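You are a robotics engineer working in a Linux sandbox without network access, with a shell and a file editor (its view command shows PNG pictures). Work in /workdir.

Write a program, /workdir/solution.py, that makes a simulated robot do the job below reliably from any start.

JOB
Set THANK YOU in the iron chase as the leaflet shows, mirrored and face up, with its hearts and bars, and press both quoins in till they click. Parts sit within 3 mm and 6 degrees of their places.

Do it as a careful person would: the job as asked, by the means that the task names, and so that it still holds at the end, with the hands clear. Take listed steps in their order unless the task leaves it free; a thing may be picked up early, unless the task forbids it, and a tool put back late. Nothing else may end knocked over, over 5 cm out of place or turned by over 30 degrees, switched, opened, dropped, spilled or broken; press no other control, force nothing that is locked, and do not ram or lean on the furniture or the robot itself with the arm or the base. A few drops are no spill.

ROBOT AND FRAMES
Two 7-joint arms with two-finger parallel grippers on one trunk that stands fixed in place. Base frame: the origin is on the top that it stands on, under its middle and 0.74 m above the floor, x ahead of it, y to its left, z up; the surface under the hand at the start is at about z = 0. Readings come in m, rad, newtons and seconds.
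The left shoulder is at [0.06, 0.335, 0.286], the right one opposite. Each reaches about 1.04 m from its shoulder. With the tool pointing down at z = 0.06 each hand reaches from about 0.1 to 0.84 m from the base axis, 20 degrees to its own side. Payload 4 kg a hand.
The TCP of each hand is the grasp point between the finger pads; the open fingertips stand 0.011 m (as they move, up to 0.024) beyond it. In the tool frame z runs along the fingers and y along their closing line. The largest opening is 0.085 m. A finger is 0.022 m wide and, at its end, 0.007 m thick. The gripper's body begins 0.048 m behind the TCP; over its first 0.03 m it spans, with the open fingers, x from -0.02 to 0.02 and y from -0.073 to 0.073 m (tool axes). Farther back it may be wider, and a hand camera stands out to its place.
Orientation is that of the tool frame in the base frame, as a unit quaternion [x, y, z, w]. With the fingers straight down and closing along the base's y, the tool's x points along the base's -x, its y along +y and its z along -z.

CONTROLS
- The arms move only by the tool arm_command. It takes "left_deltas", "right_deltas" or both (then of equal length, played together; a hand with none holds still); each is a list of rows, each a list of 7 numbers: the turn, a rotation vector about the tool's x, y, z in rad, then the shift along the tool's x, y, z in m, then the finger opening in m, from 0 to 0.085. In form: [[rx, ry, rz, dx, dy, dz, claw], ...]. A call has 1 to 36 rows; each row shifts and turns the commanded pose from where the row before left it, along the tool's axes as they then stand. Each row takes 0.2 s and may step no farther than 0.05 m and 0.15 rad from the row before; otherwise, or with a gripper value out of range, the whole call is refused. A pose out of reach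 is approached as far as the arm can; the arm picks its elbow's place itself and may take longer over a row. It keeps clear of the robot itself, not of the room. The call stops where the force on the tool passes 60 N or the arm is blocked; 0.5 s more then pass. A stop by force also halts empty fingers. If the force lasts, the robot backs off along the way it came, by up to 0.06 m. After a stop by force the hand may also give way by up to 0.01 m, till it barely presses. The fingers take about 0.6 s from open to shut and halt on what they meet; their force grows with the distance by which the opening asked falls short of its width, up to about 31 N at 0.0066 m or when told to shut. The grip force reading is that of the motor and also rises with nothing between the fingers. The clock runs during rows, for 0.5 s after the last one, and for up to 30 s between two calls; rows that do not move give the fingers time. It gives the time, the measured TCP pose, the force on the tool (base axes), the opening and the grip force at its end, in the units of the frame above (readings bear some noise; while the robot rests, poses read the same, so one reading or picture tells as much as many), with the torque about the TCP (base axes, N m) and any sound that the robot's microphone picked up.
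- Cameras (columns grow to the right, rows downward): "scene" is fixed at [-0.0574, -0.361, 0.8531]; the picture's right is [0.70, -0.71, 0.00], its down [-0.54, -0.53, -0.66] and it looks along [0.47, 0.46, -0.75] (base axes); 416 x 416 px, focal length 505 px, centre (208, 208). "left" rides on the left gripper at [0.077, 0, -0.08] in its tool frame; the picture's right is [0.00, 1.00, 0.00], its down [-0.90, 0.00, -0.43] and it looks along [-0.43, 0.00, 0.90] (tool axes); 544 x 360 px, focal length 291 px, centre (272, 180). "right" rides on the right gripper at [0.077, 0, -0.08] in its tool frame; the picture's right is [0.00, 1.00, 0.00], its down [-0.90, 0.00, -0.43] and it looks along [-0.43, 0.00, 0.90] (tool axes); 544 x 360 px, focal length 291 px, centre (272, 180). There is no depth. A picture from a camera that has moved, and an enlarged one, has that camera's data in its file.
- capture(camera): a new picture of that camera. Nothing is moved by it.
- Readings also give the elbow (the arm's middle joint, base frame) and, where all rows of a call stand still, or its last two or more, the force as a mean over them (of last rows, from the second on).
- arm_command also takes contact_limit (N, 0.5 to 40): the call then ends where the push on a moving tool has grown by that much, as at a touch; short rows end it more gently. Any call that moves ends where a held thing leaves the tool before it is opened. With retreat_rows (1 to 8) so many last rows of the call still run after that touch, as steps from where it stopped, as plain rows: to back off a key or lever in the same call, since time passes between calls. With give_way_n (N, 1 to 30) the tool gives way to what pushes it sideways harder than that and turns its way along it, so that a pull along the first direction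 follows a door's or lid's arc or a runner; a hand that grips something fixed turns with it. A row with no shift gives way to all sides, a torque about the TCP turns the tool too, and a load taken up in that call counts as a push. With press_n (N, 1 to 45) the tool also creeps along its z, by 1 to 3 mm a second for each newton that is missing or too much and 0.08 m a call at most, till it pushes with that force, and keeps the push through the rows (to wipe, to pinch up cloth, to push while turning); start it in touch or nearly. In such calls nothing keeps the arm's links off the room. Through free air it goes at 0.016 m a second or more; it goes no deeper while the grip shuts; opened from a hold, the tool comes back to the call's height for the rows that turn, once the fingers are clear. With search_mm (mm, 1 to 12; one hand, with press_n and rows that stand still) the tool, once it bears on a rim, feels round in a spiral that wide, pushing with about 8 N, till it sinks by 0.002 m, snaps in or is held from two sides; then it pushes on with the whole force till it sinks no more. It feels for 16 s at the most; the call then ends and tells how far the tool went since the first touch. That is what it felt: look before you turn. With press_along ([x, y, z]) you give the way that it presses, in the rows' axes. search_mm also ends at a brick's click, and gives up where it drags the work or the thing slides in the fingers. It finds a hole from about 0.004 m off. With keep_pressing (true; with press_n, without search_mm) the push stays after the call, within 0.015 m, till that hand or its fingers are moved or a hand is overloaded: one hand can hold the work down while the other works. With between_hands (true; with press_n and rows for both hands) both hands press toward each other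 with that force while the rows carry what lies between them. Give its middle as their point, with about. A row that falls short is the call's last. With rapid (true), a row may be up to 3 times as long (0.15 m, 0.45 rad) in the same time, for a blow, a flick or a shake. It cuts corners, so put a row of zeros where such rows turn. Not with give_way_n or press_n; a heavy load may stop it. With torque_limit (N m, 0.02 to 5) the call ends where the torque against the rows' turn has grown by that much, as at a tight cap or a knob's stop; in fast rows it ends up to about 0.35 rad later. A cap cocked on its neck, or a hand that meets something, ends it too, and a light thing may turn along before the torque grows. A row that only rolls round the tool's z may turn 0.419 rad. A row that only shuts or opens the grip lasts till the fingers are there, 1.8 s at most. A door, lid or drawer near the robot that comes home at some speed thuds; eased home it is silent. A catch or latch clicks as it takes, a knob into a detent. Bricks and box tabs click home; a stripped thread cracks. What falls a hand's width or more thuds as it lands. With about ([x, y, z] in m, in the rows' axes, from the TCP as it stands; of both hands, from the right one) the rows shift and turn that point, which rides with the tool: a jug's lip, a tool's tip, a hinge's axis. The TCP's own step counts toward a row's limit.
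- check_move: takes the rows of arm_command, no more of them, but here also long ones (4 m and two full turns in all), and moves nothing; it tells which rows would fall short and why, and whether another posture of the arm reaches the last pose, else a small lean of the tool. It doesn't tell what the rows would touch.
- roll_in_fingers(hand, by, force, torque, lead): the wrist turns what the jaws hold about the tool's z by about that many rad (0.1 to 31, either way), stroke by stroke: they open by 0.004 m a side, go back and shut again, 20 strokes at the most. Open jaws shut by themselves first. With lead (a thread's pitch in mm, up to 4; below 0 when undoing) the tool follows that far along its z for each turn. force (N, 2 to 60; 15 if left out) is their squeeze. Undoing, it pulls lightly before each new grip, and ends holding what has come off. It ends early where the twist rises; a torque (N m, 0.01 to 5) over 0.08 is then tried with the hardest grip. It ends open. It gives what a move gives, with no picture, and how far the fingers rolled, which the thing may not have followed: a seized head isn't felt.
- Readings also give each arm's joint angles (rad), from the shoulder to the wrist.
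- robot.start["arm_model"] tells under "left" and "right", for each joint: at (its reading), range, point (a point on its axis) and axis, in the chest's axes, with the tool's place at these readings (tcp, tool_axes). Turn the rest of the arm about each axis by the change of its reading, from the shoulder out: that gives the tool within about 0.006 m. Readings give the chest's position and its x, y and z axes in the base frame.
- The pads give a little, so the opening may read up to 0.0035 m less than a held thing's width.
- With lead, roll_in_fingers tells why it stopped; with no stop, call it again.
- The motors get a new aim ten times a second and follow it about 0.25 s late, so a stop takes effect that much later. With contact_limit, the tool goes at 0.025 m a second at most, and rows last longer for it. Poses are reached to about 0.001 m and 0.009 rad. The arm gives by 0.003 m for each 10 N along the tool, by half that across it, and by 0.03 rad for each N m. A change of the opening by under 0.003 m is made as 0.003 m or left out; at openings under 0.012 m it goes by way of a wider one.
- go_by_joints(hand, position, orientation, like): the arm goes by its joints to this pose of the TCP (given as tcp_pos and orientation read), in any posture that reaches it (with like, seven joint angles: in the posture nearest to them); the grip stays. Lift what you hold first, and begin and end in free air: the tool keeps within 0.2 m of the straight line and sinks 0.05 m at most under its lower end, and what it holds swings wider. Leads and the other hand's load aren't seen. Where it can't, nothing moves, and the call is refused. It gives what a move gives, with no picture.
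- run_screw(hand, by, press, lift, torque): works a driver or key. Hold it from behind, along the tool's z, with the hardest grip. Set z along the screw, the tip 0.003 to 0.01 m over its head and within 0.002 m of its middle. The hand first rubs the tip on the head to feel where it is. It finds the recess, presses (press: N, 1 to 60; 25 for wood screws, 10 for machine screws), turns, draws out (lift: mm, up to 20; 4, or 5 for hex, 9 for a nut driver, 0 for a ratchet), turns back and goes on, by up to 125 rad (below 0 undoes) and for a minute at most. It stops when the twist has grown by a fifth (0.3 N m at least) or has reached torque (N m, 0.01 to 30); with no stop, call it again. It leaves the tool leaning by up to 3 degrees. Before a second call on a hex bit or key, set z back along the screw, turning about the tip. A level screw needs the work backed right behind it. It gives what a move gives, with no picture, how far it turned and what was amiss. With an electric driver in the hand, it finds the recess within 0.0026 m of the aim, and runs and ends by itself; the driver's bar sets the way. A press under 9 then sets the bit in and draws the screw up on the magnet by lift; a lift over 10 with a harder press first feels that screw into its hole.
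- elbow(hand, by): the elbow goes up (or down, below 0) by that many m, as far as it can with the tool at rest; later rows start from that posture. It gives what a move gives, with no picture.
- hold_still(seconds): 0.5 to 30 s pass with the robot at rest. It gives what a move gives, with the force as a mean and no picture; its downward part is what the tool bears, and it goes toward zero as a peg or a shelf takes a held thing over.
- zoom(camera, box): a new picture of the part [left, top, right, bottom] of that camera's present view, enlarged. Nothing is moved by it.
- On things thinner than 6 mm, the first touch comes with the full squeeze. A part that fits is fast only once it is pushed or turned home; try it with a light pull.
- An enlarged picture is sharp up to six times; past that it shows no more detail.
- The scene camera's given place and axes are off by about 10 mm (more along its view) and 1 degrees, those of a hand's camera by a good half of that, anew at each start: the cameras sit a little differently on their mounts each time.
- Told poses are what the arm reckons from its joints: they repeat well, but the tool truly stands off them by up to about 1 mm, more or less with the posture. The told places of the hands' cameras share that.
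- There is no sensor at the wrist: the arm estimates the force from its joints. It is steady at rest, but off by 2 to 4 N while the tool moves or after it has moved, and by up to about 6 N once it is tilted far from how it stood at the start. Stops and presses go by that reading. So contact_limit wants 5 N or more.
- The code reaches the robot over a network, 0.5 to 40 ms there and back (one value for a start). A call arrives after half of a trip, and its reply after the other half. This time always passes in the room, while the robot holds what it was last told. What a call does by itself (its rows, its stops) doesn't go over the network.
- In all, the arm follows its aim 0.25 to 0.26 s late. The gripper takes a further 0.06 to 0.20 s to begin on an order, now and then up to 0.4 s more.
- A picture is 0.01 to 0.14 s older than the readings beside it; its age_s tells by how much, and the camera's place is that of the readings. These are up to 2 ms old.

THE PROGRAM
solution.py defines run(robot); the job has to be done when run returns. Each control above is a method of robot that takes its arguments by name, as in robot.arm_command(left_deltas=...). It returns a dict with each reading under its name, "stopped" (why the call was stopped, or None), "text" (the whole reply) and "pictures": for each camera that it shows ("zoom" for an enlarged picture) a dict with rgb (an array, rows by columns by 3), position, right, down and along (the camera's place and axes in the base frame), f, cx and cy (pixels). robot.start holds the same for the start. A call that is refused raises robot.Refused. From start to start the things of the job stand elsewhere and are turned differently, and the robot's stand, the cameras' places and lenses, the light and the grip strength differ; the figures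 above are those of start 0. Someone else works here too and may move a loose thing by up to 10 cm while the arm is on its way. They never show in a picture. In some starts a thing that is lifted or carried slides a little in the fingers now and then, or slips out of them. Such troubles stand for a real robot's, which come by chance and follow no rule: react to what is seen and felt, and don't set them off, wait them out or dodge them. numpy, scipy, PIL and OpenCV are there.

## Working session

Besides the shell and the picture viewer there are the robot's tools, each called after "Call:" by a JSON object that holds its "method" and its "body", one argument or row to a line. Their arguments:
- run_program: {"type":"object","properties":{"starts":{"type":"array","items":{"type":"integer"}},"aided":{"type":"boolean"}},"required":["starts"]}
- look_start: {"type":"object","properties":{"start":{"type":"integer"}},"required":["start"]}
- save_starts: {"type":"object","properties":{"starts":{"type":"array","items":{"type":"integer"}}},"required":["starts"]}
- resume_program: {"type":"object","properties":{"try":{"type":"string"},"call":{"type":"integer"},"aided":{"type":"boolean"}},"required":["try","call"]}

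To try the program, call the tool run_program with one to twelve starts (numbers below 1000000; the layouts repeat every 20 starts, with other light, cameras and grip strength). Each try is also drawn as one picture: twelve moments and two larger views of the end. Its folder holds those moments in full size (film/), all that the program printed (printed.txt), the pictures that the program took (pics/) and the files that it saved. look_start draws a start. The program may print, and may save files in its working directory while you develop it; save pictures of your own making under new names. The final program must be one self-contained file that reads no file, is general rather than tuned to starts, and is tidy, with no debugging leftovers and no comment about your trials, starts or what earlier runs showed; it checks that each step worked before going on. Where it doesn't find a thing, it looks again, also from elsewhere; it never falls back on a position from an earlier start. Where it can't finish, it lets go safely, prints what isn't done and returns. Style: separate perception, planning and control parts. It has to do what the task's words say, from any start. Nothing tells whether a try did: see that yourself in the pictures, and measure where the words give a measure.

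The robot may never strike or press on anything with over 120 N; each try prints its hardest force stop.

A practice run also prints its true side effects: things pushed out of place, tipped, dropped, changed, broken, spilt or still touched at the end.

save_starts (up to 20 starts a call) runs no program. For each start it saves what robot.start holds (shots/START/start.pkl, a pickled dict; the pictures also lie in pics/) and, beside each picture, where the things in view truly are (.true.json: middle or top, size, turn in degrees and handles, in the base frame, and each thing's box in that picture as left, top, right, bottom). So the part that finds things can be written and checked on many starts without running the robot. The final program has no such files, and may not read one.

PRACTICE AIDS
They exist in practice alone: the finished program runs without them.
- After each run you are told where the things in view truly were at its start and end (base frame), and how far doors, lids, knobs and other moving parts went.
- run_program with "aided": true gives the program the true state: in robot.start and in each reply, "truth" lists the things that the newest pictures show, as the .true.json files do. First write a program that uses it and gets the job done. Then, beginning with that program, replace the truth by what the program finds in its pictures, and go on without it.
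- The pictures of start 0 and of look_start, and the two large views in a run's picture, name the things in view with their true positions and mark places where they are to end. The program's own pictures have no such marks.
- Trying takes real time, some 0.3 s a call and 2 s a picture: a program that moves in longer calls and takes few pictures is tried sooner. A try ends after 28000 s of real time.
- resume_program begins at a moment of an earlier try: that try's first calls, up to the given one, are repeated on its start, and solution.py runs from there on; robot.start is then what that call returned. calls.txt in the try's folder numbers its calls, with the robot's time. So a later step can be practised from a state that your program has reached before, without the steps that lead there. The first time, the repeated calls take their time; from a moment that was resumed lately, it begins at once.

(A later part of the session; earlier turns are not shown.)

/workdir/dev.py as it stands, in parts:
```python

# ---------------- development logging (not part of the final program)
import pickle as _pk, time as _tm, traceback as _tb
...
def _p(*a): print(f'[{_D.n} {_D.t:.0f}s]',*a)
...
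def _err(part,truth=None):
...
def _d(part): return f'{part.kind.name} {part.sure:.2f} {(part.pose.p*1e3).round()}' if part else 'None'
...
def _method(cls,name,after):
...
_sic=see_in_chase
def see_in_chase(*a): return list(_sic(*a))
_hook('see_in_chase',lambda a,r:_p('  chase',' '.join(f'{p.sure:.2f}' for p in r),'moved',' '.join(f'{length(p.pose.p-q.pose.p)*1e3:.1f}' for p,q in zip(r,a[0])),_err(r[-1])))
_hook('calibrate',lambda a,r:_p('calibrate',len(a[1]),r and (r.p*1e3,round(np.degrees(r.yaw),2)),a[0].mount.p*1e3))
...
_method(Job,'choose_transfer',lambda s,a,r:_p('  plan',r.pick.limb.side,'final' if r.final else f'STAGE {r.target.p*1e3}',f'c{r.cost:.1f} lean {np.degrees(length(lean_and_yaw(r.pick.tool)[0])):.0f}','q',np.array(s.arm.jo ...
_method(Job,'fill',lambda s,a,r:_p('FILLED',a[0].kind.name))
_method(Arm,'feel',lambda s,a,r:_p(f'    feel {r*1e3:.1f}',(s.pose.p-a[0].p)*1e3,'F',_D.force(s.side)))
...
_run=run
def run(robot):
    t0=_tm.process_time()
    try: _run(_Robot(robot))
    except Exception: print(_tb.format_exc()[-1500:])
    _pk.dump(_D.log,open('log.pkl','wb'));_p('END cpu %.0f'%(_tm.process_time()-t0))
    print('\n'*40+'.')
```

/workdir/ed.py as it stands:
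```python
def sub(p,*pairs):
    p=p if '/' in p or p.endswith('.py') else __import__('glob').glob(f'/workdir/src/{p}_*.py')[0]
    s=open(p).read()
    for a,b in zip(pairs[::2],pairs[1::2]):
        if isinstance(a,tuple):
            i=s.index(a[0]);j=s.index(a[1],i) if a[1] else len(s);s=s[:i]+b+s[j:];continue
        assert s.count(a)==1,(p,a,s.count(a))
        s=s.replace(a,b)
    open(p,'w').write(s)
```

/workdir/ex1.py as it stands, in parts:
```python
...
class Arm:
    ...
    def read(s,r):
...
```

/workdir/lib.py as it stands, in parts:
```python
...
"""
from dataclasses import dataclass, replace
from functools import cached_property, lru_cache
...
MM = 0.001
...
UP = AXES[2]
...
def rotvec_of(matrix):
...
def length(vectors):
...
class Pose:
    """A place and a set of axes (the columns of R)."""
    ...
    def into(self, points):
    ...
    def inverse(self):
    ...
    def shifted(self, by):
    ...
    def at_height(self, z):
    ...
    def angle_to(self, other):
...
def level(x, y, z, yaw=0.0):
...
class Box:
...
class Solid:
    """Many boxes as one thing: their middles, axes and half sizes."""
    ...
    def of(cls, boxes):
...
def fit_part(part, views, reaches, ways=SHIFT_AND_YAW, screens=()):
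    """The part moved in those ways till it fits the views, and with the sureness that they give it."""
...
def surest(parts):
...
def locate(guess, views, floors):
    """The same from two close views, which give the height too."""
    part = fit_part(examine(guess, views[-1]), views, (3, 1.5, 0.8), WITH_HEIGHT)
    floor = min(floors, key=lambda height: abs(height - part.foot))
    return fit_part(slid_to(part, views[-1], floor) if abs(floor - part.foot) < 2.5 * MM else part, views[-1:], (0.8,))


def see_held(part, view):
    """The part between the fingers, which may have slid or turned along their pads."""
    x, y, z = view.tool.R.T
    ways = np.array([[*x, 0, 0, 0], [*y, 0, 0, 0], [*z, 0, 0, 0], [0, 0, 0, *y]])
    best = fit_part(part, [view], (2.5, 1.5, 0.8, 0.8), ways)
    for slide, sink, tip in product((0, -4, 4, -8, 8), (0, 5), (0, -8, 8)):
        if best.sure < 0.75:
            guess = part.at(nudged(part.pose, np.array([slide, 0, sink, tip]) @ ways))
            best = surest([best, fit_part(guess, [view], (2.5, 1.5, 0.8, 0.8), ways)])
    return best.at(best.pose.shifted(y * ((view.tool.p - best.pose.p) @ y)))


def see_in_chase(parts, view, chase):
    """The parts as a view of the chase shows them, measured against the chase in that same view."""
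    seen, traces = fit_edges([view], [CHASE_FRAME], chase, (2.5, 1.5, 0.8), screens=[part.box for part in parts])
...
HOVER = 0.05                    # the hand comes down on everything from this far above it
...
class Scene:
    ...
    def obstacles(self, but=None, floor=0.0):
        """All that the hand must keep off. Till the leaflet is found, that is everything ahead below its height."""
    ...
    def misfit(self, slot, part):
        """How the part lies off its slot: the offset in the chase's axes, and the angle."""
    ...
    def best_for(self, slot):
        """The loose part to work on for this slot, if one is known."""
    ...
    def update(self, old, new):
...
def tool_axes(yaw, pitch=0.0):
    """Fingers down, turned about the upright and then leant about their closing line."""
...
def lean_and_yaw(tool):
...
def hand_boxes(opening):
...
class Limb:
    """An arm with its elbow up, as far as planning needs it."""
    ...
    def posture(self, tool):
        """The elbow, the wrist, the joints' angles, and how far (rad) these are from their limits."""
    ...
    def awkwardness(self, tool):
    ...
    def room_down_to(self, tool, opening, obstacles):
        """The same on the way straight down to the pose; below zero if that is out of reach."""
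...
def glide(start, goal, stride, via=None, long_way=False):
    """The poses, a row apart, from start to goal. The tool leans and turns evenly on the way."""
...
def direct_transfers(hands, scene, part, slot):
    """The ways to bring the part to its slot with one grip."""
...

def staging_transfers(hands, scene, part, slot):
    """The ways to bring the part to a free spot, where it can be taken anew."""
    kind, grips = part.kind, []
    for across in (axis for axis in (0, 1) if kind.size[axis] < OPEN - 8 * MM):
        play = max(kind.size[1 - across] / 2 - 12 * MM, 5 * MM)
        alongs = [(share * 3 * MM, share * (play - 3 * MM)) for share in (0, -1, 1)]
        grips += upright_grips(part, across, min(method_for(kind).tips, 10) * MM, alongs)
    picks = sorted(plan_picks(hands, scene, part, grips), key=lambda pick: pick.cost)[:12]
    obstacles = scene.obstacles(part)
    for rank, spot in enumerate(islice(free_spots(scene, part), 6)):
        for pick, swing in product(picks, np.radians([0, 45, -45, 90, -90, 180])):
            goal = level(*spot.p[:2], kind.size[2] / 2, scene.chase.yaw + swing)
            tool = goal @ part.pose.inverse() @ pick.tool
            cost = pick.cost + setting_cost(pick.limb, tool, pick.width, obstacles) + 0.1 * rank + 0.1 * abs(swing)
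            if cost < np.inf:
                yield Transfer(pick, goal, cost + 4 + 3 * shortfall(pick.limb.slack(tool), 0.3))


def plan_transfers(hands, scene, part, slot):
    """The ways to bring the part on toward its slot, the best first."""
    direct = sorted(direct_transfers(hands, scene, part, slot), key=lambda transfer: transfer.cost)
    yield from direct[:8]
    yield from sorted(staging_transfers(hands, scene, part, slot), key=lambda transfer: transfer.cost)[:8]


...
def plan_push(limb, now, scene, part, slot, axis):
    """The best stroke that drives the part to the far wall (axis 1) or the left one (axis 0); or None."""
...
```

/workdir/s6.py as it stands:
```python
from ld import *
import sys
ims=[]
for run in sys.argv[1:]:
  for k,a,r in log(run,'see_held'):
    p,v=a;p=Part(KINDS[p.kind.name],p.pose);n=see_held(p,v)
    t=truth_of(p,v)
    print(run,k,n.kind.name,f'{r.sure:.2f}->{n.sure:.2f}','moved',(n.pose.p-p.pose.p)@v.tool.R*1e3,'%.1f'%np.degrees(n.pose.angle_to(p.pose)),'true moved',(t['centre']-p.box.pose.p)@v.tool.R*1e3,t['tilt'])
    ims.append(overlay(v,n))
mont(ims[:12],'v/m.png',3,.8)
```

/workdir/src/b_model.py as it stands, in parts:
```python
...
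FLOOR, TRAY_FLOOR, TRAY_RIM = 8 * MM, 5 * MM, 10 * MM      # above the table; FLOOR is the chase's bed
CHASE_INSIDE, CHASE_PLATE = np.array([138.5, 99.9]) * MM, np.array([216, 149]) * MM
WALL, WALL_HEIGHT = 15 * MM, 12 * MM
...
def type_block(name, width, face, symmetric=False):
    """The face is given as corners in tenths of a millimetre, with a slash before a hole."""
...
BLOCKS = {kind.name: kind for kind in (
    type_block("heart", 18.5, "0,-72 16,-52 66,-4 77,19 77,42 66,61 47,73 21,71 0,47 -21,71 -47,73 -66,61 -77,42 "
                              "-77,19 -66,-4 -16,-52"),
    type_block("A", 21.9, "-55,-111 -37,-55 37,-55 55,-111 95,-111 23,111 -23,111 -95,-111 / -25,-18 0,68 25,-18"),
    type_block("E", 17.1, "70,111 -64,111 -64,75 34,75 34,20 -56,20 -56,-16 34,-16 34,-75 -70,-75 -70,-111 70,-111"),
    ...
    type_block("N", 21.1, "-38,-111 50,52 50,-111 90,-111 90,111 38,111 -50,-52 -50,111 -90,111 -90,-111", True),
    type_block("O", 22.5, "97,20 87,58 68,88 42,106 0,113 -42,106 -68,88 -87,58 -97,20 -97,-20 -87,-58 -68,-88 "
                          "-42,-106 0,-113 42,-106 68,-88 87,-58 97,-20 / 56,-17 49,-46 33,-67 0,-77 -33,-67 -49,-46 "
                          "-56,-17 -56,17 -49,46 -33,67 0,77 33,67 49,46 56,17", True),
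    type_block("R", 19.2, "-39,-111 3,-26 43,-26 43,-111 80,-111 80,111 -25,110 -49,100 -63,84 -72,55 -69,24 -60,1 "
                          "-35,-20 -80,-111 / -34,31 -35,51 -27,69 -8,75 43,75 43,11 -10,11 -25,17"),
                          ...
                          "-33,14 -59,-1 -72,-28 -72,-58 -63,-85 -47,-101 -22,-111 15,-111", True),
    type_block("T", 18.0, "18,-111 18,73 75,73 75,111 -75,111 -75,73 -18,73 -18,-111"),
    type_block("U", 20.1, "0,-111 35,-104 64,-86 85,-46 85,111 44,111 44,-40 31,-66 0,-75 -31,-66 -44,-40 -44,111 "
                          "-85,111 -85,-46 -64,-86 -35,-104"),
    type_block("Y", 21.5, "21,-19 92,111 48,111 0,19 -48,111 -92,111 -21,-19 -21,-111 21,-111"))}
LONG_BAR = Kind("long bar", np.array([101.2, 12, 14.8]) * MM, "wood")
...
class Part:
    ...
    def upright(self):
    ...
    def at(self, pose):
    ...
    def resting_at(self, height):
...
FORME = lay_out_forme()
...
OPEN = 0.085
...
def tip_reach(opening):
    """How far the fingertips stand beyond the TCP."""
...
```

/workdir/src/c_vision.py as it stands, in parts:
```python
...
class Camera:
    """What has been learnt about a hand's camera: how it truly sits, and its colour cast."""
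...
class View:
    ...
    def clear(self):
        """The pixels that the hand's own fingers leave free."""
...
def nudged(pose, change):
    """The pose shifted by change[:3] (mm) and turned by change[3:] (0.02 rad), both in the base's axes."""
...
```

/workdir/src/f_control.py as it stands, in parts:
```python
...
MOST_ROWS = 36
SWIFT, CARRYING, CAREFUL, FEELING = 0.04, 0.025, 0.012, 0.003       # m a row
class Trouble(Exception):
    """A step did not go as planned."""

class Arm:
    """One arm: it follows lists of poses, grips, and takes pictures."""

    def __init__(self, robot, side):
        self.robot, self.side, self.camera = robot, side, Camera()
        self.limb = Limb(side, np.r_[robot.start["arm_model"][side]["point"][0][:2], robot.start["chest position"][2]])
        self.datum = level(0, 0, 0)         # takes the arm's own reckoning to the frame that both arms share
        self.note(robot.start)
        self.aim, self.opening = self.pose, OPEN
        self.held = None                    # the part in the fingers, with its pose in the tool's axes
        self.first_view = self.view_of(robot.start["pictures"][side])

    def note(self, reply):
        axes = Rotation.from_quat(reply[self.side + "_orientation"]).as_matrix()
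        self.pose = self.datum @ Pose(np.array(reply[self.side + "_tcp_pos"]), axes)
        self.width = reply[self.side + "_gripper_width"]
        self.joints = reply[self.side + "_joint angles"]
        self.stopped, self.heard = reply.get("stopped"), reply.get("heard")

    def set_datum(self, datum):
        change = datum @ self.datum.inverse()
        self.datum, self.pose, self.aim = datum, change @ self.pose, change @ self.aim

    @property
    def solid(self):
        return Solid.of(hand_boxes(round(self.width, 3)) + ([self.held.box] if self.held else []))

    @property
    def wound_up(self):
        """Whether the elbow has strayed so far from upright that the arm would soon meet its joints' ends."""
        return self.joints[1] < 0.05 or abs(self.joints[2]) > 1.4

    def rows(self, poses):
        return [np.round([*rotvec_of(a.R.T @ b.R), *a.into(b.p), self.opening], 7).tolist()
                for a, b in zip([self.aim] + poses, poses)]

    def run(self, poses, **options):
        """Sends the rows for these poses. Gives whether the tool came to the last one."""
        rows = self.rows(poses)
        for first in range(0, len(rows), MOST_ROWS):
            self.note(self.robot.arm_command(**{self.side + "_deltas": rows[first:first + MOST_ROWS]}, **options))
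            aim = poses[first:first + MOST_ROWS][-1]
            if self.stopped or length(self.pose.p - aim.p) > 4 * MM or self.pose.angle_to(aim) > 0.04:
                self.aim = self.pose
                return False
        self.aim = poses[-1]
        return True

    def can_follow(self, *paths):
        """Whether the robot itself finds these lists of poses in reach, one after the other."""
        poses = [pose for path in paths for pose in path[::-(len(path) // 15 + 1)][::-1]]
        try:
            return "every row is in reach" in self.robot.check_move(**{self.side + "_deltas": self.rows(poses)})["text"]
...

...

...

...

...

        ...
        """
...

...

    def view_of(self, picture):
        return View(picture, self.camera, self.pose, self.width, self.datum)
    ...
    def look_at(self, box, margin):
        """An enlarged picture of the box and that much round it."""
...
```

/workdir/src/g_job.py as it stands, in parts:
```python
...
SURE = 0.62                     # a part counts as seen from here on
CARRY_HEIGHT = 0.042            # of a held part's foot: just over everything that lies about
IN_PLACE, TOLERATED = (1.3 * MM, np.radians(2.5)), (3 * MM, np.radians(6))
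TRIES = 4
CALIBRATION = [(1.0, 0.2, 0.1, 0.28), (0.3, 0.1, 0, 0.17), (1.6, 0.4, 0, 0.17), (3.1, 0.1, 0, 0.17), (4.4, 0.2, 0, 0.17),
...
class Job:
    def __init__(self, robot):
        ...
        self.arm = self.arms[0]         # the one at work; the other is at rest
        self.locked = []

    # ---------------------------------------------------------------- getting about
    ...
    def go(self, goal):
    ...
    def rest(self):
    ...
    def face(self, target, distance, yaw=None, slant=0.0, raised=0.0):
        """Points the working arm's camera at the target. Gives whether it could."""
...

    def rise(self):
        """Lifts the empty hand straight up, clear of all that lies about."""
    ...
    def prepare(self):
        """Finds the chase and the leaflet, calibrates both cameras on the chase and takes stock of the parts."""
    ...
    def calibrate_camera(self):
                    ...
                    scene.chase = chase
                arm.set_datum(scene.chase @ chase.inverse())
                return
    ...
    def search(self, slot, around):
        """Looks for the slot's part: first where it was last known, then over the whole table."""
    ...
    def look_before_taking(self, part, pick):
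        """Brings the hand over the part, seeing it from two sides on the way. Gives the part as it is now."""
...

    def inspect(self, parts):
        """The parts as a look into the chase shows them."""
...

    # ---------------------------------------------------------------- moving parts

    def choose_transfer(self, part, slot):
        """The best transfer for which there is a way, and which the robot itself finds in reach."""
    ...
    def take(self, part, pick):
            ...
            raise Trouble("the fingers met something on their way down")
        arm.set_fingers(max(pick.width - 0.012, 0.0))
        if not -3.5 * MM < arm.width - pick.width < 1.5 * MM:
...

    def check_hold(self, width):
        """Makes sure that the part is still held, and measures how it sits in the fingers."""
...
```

```bash
cd /workdir && python3 - <<'E'
from ed import sub
import re
sub('b',('    type_block("heart"','    type_block("A"'),'''    type_block("heart", 18.5, "0,-69 15,-50 65,-1 77,21 77,44 67,63 47,75 20,73 0,50 -20,73 -47,75 -67,63 -77,44 "
                              "-77,21 -65,-1 -15,-50"),
''',
('    type_block("O"','    type_block("R"'),'''    type_block("O", 22.5, "96,21 87,58 68,85 41,104 0,110 -41,104 -68,85 -87,58 -96,21 -96,-21 -87,-58 -68,-85 "
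                          "-41,-104 0,-110 41,-104 68,-85 87,-58 96,-21 / 56,-17 49,-45 31,-69 0,-78 -31,-69 -49,-45 "
                          "-56,-17 -56,17 -49,45 -31,69 0,78 31,69 49,45 56,17", True),
''',
'"18,-111 18,73 75,73 75,111 -75,111 -75,73 -18,73 -18,-111"','"18,-110 18,75 73,75 73,110 -73,110 -73,75 -18,75 -18,-110"',
('    type_block("U"','    type_block("Y"'),'''    type_block("U", 20.1, "0,-112 36,-105 65,-88 85,-48 85,110 44,110 44,-40 30,-69 0,-78 -30,-69 -44,-40 -44,110 "
                          "-85,110 -85,-48 -65,-88 -36,-105"),
''')
s=open('src/b_model.py').read();s=re.sub(r'(?<=[,])(-?)111\b',r'\g<1>110',s);open('src/b_model.py','w').write(s)
sub('d','else part, views[-1:], (0.8,))','else part, views[-1:], (1.5, 0.8))',
('def see_held(','def see_in_chase'),'''def see_held(part, view):
    """The part between the fingers. That it has sunk or tipped between their pads is believed only on clear signs."""
    x, y, z = view.tool.R.T
    ways = np.array([[*x, 0, 0, 0], [*y, 0, 0, 0], [*z, 0, 0, 0], [0, 0, 0, *y]])
    best = fit_part(part, [view], (3, 1.5, 0.8), ways[:2])
    if best.sure < 0.7 and part.kind.material in ("type", "wood"):
        guesses = (part.at(nudged(part.pose, np.array([slide, 0, sink, tip]) @ ways))
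                   for slide, sink, tip in product((0, -5, 5), (0, 5, 10), (0, -8, 8)))
        slid = surest(fit_part(guess, [view], (3, 1.5, 0.8, 0.8), ways) for guess in guesses)
        best = slid if slid.sure > best.sure + 0.15 else best
    return best.at(best.pose.shifted(y * ((view.tool.p - best.pose.p) @ y)))


''')
s=open('src/f_control.py').read()
a=s.index('class Arm:')
s=s[:a]+'''class Arm:
    """One arm: it follows lists of poses, grips, and takes pictures."""

    def __init__(self, robot, side):
        self.robot, self.side, self.camera = robot, side, Camera()
        self.limb = Limb(side, np.r_[robot.start["arm_model"][side]["point"][0][:2], robot.start["chest position"][2]])
        self.datum = level(0, 0, 0)         # takes the arm's own reckoning to the frame that both arms share
        self.opening, self.clicks = OPEN, 0
        self.held = None                    # the part in the fingers, with its pose in the tool's axes
        self.note(robot.start)
        self.first_view = self.view_of(robot.start["pictures"][side])

    def note(self, reply):
        axes = Rotation.from_quat(reply[self.side + "_orientation"]).as_matrix()
        self.reckoned = Pose(np.array(reply[self.side + "_tcp_pos"]), axes)
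        self.width = reply[self.side + "_gripper_width"]
        self.joints = reply[self.side + "_joint angles"]
        self.stopped = reply.get("stopped")
        self.clicks += any(sound in str(reply.get("heard")) for sound in ("snap", "click"))

    @property
    def pose(self):
        return self.datum @ self.reckoned

    @property
    def load(self):
        """The held part where it is now."""
        return self.held.at(self.pose @ self.held.pose)

    @property
    def solid(self):
        return Solid.of(hand_boxes(round(self.width, 3)) + ([self.held.box] if self.held else []))

    @property
    def gripping(self):
        """Whether something keeps the fingers from closing as far as they were told."""
        return self.width > self.opening + 4 * MM

    @property
    def wound_up(self):
        """Whether the elbow has strayed so far from upright that the arm would soon meet its joints' ends."""
        return self.joints[1] < 0.05 or abs(self.joints[2]) > 1.4

    def rows(self, poses):
        return [np.round([*rotvec_of(a.R.T @ b.R), *a.into(b.p), self.opening], 7).tolist()
                for a, b in zip([self.pose] + poses, poses)]

    def run(self, poses, **options):
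        """Sends the rows for these poses, and one that lets the arm settle."""
        rows = self.rows(poses + poses[-1:])
        for first in range(0, len(rows), MOST_ROWS):
            self.note(self.robot.arm_command(**{self.side + "_deltas": rows[first:first + MOST_ROWS]}, **options))
            if self.stopped:
                break

    def can_follow(self, *paths):
        """Whether the robot itself finds these lists of poses in reach, one after the other."""
        poses = [pose for path in paths for pose in path[::-(len(path) // 15 + 1)][::-1]]
        try:
            return "every row is in reach" in self.robot.check_move(**{self.side + "_deltas": self.rows(poses)})["text"]
        except self.robot.Refused:
            return False

    def follow(self, poses):
        self.run(poses)
        if self.stopped or length(self.pose.p - poses[-1].p) > 8 * MM or self.pose.angle_to(poses[-1]) > 0.05:
            raise Trouble(self.stopped or f"the {self.side} arm fell short")

    def move(self, goal, stride=CAREFUL):
        self.follow(glide(self.pose, goal, stride))

    def feel(self, goal, limit, slack=2.5 * MM, stride=FEELING):
        """Goes toward the goal till the tool meets something. Gives how far from the goal that was, or zero.

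        The force reading wanders, so a stop more than the slack short counts only if a second go gets no farther.
        """
        short = np.inf
        while True:
            self.run(glide(self.pose, goal, stride), contact_limit=limit)
            before, short = short, length(self.pose.p - goal.p) if self.stopped else 0.0
            if short < slack or before - short < 2 * MM:
                return short

    def unwind(self, goal):
        """Goes to the goal by the joints, and arrives with the elbow upright."""
        own = self.datum.inverse() @ goal
        try:
            self.note(self.robot.go_by_joints(hand=self.side, position=own.p.tolist(), like=self.limb.posture(goal)[2],
                                              orientation=Rotation.from_matrix(own.R).as_quat().tolist()))
        except self.robot.Refused:
            self.move(goal, SWIFT)

    def set_fingers(self, opening):
        if opening != self.opening:
            self.opening = opening
            self.run([self.pose])

'''+s[s.index('    def view_of('):]
open('src/f_control.py','w').write(s)

s=open('src/g_job.py').read()
s=s.replace('.aim','.pose').replace('arm.set_datum(scene.chase @ chase.inverse())','arm.datum = scene.chase @ chase.inverse()')
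open('src/g_job.py','w').write(s)
sub('g','TRIES = 4','TRIES = 10',
'        self.locked = []\n','        self.locked = set()\n        self.last_seen = None           # where the part at work was last known to be\n',
('    def inspect(','    # ---------------------------------------------------------------- moving'),'''    def inspect(self):
        """Looks into the chase and notes how its parts stand. One that two looks don't show no longer counts."""
        scene, unseen = self.scene, set(self.scene.filled)
        for swing in (0, 1.6):
            if not self.face(scene.chase.p, 0.27, lean_and_yaw(self.arm.pose)[1] + swing, raised=0.22):
                raise Trouble("no view of the chase")
            view = self.arm.look_at(Box(scene.chase, np.r_[CHASE_INSIDE + 2 * WALL, 0]), 0.004)
            for slot, part in zip(list(scene.filled), see_in_chase(list(scene.filled.values()), view, scene.chase)):
                if slot in unseen and part.sure > 0.5:
                    scene.filled[slot] = part
                    unseen.remove(slot)
            if not unseen:
                return
        for slot in unseen:
            self.last_seen = scene.filled.pop(slot).pose.p

''',
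('    def check_hold(','def run(robot)'),'''    def check_hold(self):
        """Makes sure that the part is still held, and measures how it sits in the fingers."""
        arm = self.arm
        if not arm.gripping:
            raise Trouble("it slipped out")
        seen = see_held(arm.load, arm.look_at(arm.load.box, 0.008))
        if seen.sure > SURE:
            arm.held = seen.at(arm.pose.inverse() @ seen.pose)

    def tool_for(self, target):
        return target @ self.arm.held.pose.inverse()

    def carry_over(self, target):
        arm = self.arm
        arm.move(arm.pose.shifted(UP * (CARRY_HEIGHT - arm.load.foot)))
        self.go(self.tool_for(arm.held.at(target).resting_at(CARRY_HEIGHT).pose))
        self.check_hold()

    def set_down(self, target):
        """Lowers the held part till it rests, and lets go. A quoin that meets its lane's rim is tried a little aside."""
        arm, across = self.arm, target.R[:, np.argmin(self.arm.held.kind.size[:2])]
        arm.move(self.tool_for(target).shifted(UP * 0.025))
        for shift in (0, 1.3, -1.3, 2.6, -2.6) if arm.held.kind.slotted else (0,):
            place = target.shifted(across * shift * MM)
            tool = self.tool_for(place)
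            if shift:
                arm.follow([arm.pose.shifted(UP * 4 * MM), tool.at_height(arm.pose.p[2] + 4 * MM)])
            if arm.feel(tool.shifted(UP * -4 * MM), 6.0, 7.5 * MM) < 11 * MM:
                return self.let_go(place)
        raise Trouble("it met something on its way down")

    def let_go(self, place):
        arm = self.arm
        if not arm.gripping:
            raise Trouble("it slipped out")
        part, arm.held, self.last_seen = arm.held.at(place), None, place.p
        arm.set_fingers(arm.width + 5 * MM)
        arm.move(arm.pose.shifted(UP * 0.03))
        return self.scene.update(None, part)

    def transfer(self, part, slot):
        """Takes the part and sets it down at its slot, or at a free spot. Gives the part if it is now at the slot."""
        plan, kind, self.last_seen = self.choose_transfer(part, slot), part.kind, part.pose.p
        for _ in range(3):
            part = self.look_before_taking(part, plan.pick)
            if part.kind is not kind:
                raise Trouble(f"it is the {part.kind.name}")
            plan = self.choose_transfer(part, slot)
            if plan.pick.limb is self.arm.limb and self.arm.pose.angle_to(plan.pick.tool) < 0.25:
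                break
        self.go(plan.pick.tool.shifted(UP * HOVER))
        self.take(part, plan.pick)
        try:
            self.carry_over(plan.target)
            part = self.set_down(plan.target)
        except Trouble:
            if self.arm.held and self.arm.gripping:
                self.carry_over(part.pose)
                self.set_down(part.pose)
            raise
        return part if plan.final else None

    def push_home(self, slot):
        """Pushes the slot's part against what lies beyond it, then against what lies to its left."""
        arm, scene = self.arm, self.scene
        for axis in (1, 0):
            part = scene.filled[slot]
            offset, angle = scene.misfit(slot, part)
            wanted = offset[axis] * (1 - 2 * axis) > 0.8 * MM or angle > IN_PLACE[1]
            push = wanted and plan_push(arm.limb, arm.pose, scene, part, slot, axis)
            if push:
                above = push.start.at_height(FLOOR + 0.03 + tip_reach(0))
                arm.set_fingers(0.0)
                self.go(above)
                if arm.feel(push.start, 8.0) < 2.5 * MM:
                    arm.feel(push.end, 5.0, 4.5 * MM)
                    scene.filled[slot] = push.moved
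                    arm.move(push.clear, FEELING)
                arm.move(arm.pose.at_height(above.p[2]))

    # ---------------------------------------------------------------- the steps

    def astray(self, limits):
        """The slots whose parts are off by more than this distance or angle. A quoin has play along its lane."""
        misfits = {slot: self.scene.misfit(slot, part) for slot, part in self.scene.filled.items()}
        return [slot for slot, (offset, angle) in misfits.items()
                if length(offset[:2]) > limits[0] + slot.kind.slotted * MM or angle > limits[1] + slot.kind.slotted * 0.02]

    def pack(self):
        """Pushes what stands in the chase home and looks, till all is in place. What won't go has to come out again."""
        for limits in (IN_PLACE, IN_PLACE, NEARLY, NEARLY):
            for slot in self.astray(limits)[::-1]:
                if not slot.kind.slotted:
                    self.push_home(slot)
            self.inspect()
            if not self.astray(limits):
                return
        for slot in self.astray(NEARLY):
            self.scene.update(None, self.scene.filled.pop(slot))

    def advance(self, slot):
        """One try at filling the slot. Parts of later steps, which would be in the way, are first laid aside."""
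        scene = self.scene
        later = [other for other in FORME[FORME.index(slot):] if other in scene.filled]
        if later:
            self.transfer(scene.update(None, scene.filled.pop(later[-1])), None)
            return
        if not scene.best_for(slot):
            self.search(slot, self.last_seen)
        part = scene.best_for(slot)
        if part.kind.slotted or not self.at_its_slot(part, slot):
            part = self.transfer(part, slot)
        if part:
            scene.update(part, None)
            scene.filled[slot] = part
            self.pack()

    def at_its_slot(self, part, slot):
        offset, angle = self.scene.misfit(slot, part)
        return 2 * MM < offset[0] < 0.022 and -0.016 < offset[1] < 0 and abs(offset[2]) < 3 * MM and angle < 0.3

    def recover(self):
        """After a trouble: notes where a held part was lost, and gets the hand clear."""
        arm = self.arm
        if arm.held and arm.gripping:
            arm.feel(arm.pose.shifted(UP * -(arm.load.foot + 4 * MM)), 6.0)
            self.let_go(arm.load.pose)
        elif arm.held:
            self.last_seen, arm.held = arm.pose.p, None
        arm.run(glide(arm.pose, arm.pose.at_height(max(arm.pose.p[2], CARRY_HEIGHT + 0.04)), CAREFUL))

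    def lock(self, slot):
        """Presses the slot's quoin down with the shut fingertips till it clicks."""
        arm, quoin, clicks = self.arm, self.scene.filled[slot], self.arm.clicks
        middle = quoin.pose.at_height(FLOOR + slot.kind.size[2] + tip_reach(0)).p
        tops = [Pose(middle, tool_axes(self.scene.chase.yaw + quarter * np.pi / 2)) for quarter in range(4)]
        top = min(tops, key=lambda top: 0.2 * arm.pose.angle_to(top) + arm.limb.awkwardness(top)
                  + 10 * (arm.limb.room_down_to(top, 0.0, self.scene.obstacles(quoin)) < MM))
        arm.set_fingers(0.0)
        self.go(top.shifted(UP * 0.02))
        for force in (22, 30, 38):
            arm.move(top.shifted(UP * 5 * MM))
            arm.feel(top.shifted(UP * -0.02), force, 0.022, 2 * MM)
            if arm.clicks > clicks:
                self.locked.add(slot)
                break
        arm.move(top.shifted(UP * 0.03))

    def undone(self):
        """The steps that are left, each as its slot and what has to be done."""
        return ([(slot, self.advance) for slot in FORME if slot not in self.scene.filled]
                + [(slot, self.lock) for slot in FORME if slot.kind.slotted and slot not in self.locked])

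    def work(self):
        self.prepare()
        tries = Counter()
        while self.undone():
            step = slot, action = self.undone()[0]
            tries[step] += 1
            if tries[step] > TRIES:
                raise Trouble(f"the {slot.kind.name} would not go in")
            try:
                action(slot)
            except Trouble as trouble:
                print(f"{slot.kind.name}: {trouble}")
                self.recover()
        self.inspect()
        self.rest()


''',
'''IN_PLACE, TOLERATED = (1.3 * MM, np.radians(2.5)), (3 * MM, np.radians(6))''','''IN_PLACE, NEARLY = (1.3 * MM, np.radians(2.5)), (2 * MM, np.radians(4))''',
('    def rise(self)','    # ------'),'',
"arm.set_fingers(max(pick.width - 0.012, 0.0))","arm.set_fingers(max(pick.width - 0.012, 0.0))")
sub('a','from dataclasses','from collections import Counter\nfrom dataclasses')
sub('e','''    """The ways to bring the part on toward its slot, the best first."""
    direct = sorted(direct_transfers(hands, scene, part, slot), key=lambda transfer: transfer.cost)
    yield from direct[:8]
    yield from sorted(staging_transfers(hands, scene, part, slot), key=lambda transfer: transfer.cost)[:8]''','''    """The ways to bring the part on toward its slot, the best first. Without a slot it is laid aside."""
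    if slot:
        yield from sorted(direct_transfers(hands, scene, part, slot), key=lambda transfer: transfer.cost)[:8]
    yield from sorted(staging_transfers(hands, scene, part), key=lambda transfer: transfer.cost)[:8]''',
'def staging_transfers(hands, scene, part, slot):','def staging_transfers(hands, scene, part):')
sub('dev.py',"_method(Job,'fill',lambda s,a,r:_p('FILLED',a[0].kind.name))","_method(Job,'lock',lambda s,a,r:_p('LOCK',a[0].kind.name,a[0] in s.locked))\n_method(Job,'push_home',lambda s,a,r:_p('    push',a[0].kind.name))\n_method(Job,'search',lambda s,a,r:_p('searched',_d(s.scene.best_for(a[0]))))",
"' '.join(f'{p.sure:.2f}' for p in r),'moved',' '.join(f'{length(p.pose.p-q.pose.p)*1e3:.1f}' for p,q in zip(r,a[0])),_err(r[-1])))","len(r),r[-1].kind.name,'least %.2f'%min(p.sure for p in r),'worst %.1f'%max(min(length((p.pose.p-(a[2]@s.pose).p)[:2]) for s in FORME if s.kind is p.kind)*1e3 for p in r),_err(r[-1])))")
E
grep -n "arm.pose.p\[1\]\|\.aim" src/*.py | head; ./build.sh && python3 s6.py 019_start0 019_start3 | cut -c1-150
```

```text
src/g_job.py:67:        for arm in sorted(self.arms, key=lambda arm: -arm.limb.outward * arm.pose.p[1]):
019_start0 131 K 0.92->0.91 moved [ 0.67 -1.7   0.  ] 0.0 true moved [-0.55 -2.14  0.31] 0
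019_start0 163 N 0.94->0.94 moved [-0.01  0.13 -0.  ] 0.0 true moved [-0.56  0.05  0.21] 0
019_start0 219 A 0.89->0.86 moved [ 3.12 -0.74  0.  ] 0.0 true moved [ 1.73 -1.36 -0.41] 1
019_start0 251 H 0.90->0.88 moved [-2.27 -0.46  0.  ] 0.0 true moved [-1.31 -0.86 -0.2 ] 0
019_start0 287 T 0.94->0.92 moved [0.94 0.43 0.  ] 0.0 true moved [ 0.24 -0.14 -0.7 ] 0
019_start0 319 long bar 0.82->0.83 moved [-1.38  0.41 -0.  ] 0.0 true moved [ 0.52  0.94 -0.27] 0
019_start0 351 heart 0.77->0.69 moved [-1.01  0.11  0.  ] 0.0 true moved [0.29 0.96 0.3 ] 1
019_start0 383 U 0.80->0.82 moved [ 0.14 -0.19  0.  ] 0.0 true moved [ 1.72  0.51 -0.2 ] 0
019_start0 415 O 0.75->0.74 moved [-1.3   0.39 -0.  ] 0.0 true moved [ 0.05  1.25 -0.2 ] 1
019_start0 447 Y 0.84->0.85 moved [-0.24 -0.02  0.  ] 0.0 true moved [ 1.07 -0.13 -0.2 ] 0
019_start0 480 heart 0.94->0.92 moved [1.44 0.94 0.  ] 0.0 true moved [ 0.93  1.11 -0.29] 0
019_start0 512 long bar 0.86->0.81 moved [-1.72  0.34 -0.  ] 0.0 true moved [-1.57  0.24 -0.06] 0
019_start0 544 side bar 0.82->0.79 moved [ 1.06 -0.82 -0.  ] 0.0 true moved [ 0.05 -0.93  0.5 ] 0
019_start0 576 brass quoin 0.77->0.65 moved [-1.07 -0.14  0.  ] 0.0 true moved [-1.5  -0.45  0.7 ] 0
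019_start3 136 K 0.90->0.90 moved [-0.59  0.49  0.  ] 0.0 true moved [-0.47  0.43  0.1 ] 0
019_start3 169 N 0.95->0.92 moved [-0.8   0.43 -0.  ] 0.0 true moved [-0.53  1.08  0.4 ] 0
019_start3 202 A 0.92->0.92 moved [ 1.36 -0.09  0.  ] 0.0 true moved [0.65 0.44 0.2 ] 0
019_start3 234 H 0.91->0.89 moved [-0.36 -0.02  0.  ] 0.0 true moved [ 0.27  0.48 -0.6 ] 1
019_start3 266 T 0.82->0.79 moved [ 0.63 -0.17  0.  ] 0.0 true moved [ 0.25  0.03 -0.4 ] 1
019_start3 299 long bar 0.77->0.71 moved [-1.85 -0.32 -0.  ] 0.0 true moved [-1.15 -0.24  0.13] 0
019_start3 332 heart 0.77->0.82 moved [-3.8  -1.65  2.68] 4.1 true moved [-0.46 -1.16 -0.48] 1
019_start3 364 U 0.85->0.88 moved [-0.07  1.3  -0.  ] 0.0 true moved [ 0.18  1.46 -0.6 ] 0
019_start3 397 O 0.88->0.86 moved [-0.8  -0.28  0.  ] 0.0 true moved [-1.09 -0.09 -0.6 ] 0
019_start3 429 Y 0.84->0.82 moved [-0.05 -0.09  0.  ] 0.0 true moved [-1.25  0.12  1.79] 1
019_start3 502 heart 0.75->0.75 moved [-1.3  -0.46 -0.  ] 0.0 true moved [ 0.59 -0.14 -0.97] 2
019_start3 521 heart 0.64->0.73 moved [ 0.81 -0.86 -0.  ] 0.0 true moved [ 0.22 -0.78  1.31] 1
019_start3 575 long bar 0.84->0.84 moved [0.85 0.26 0.  ] 0.0 true moved [ 1.11 -0.54 -0.14] 0
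019_start3 607 side bar 0.97->0.55 moved [-0.12  0.2   0.  ] 0.0 true moved [1.02 1.23 0.3 ] 0
```

```bash
cd /workdir && ls && wc -l src/* && cat build.sh lg.sh
```

```text
base.py
build.sh
cal_left.npy
cal_right.npy
cl.py
ctl.py
data.py
dev.py
dims.py
ed.py
ex1.py
ex2.py
ex3.py
ex4.py
ex5.py
ex6.py
fitcal.py
glyphs.py
grid.py
ld.py
leaf.py
lg.sh
lib.py
lib_old.py
mont.py
p1.py
p2.py
pics
pr.py
q1.py
refine.py
runs
s1.py
s10.py
s2.py
s3.py
s4.py
s5.py
s6.py
s7.py
s8.py
s9.py
shots
solution.py
src
src_old
src_v1
start0
t1.py
t2.py
t3.py
truth.py
v
  154 src/a_head.py
  147 src/b_model.py
  301 src/c_vision.py
  269 src/d_find.py
  361 src/e_plan.py
  124 src/f_control.py
  377 src/g_job.py
 1733 total
#!/bin/bash
# build.sh: development build; build.sh final: the program alone
cd /workdir; cat src/*.py > lib.py
if [ "$1" = final ]; then cp lib.py solution.py; else cat lib.py dev.py > solution.py; fi
python3 -c "import solution"
#!/bin/bash
# lg.sh run-folder: the log without the routine lines
for r in "$@"; do echo "== $r"; grep -v -e '    feel' -e '^ *\.*$' -e unwind runs/$r/printed.txt | cut -c1-${W:-200}; done
```

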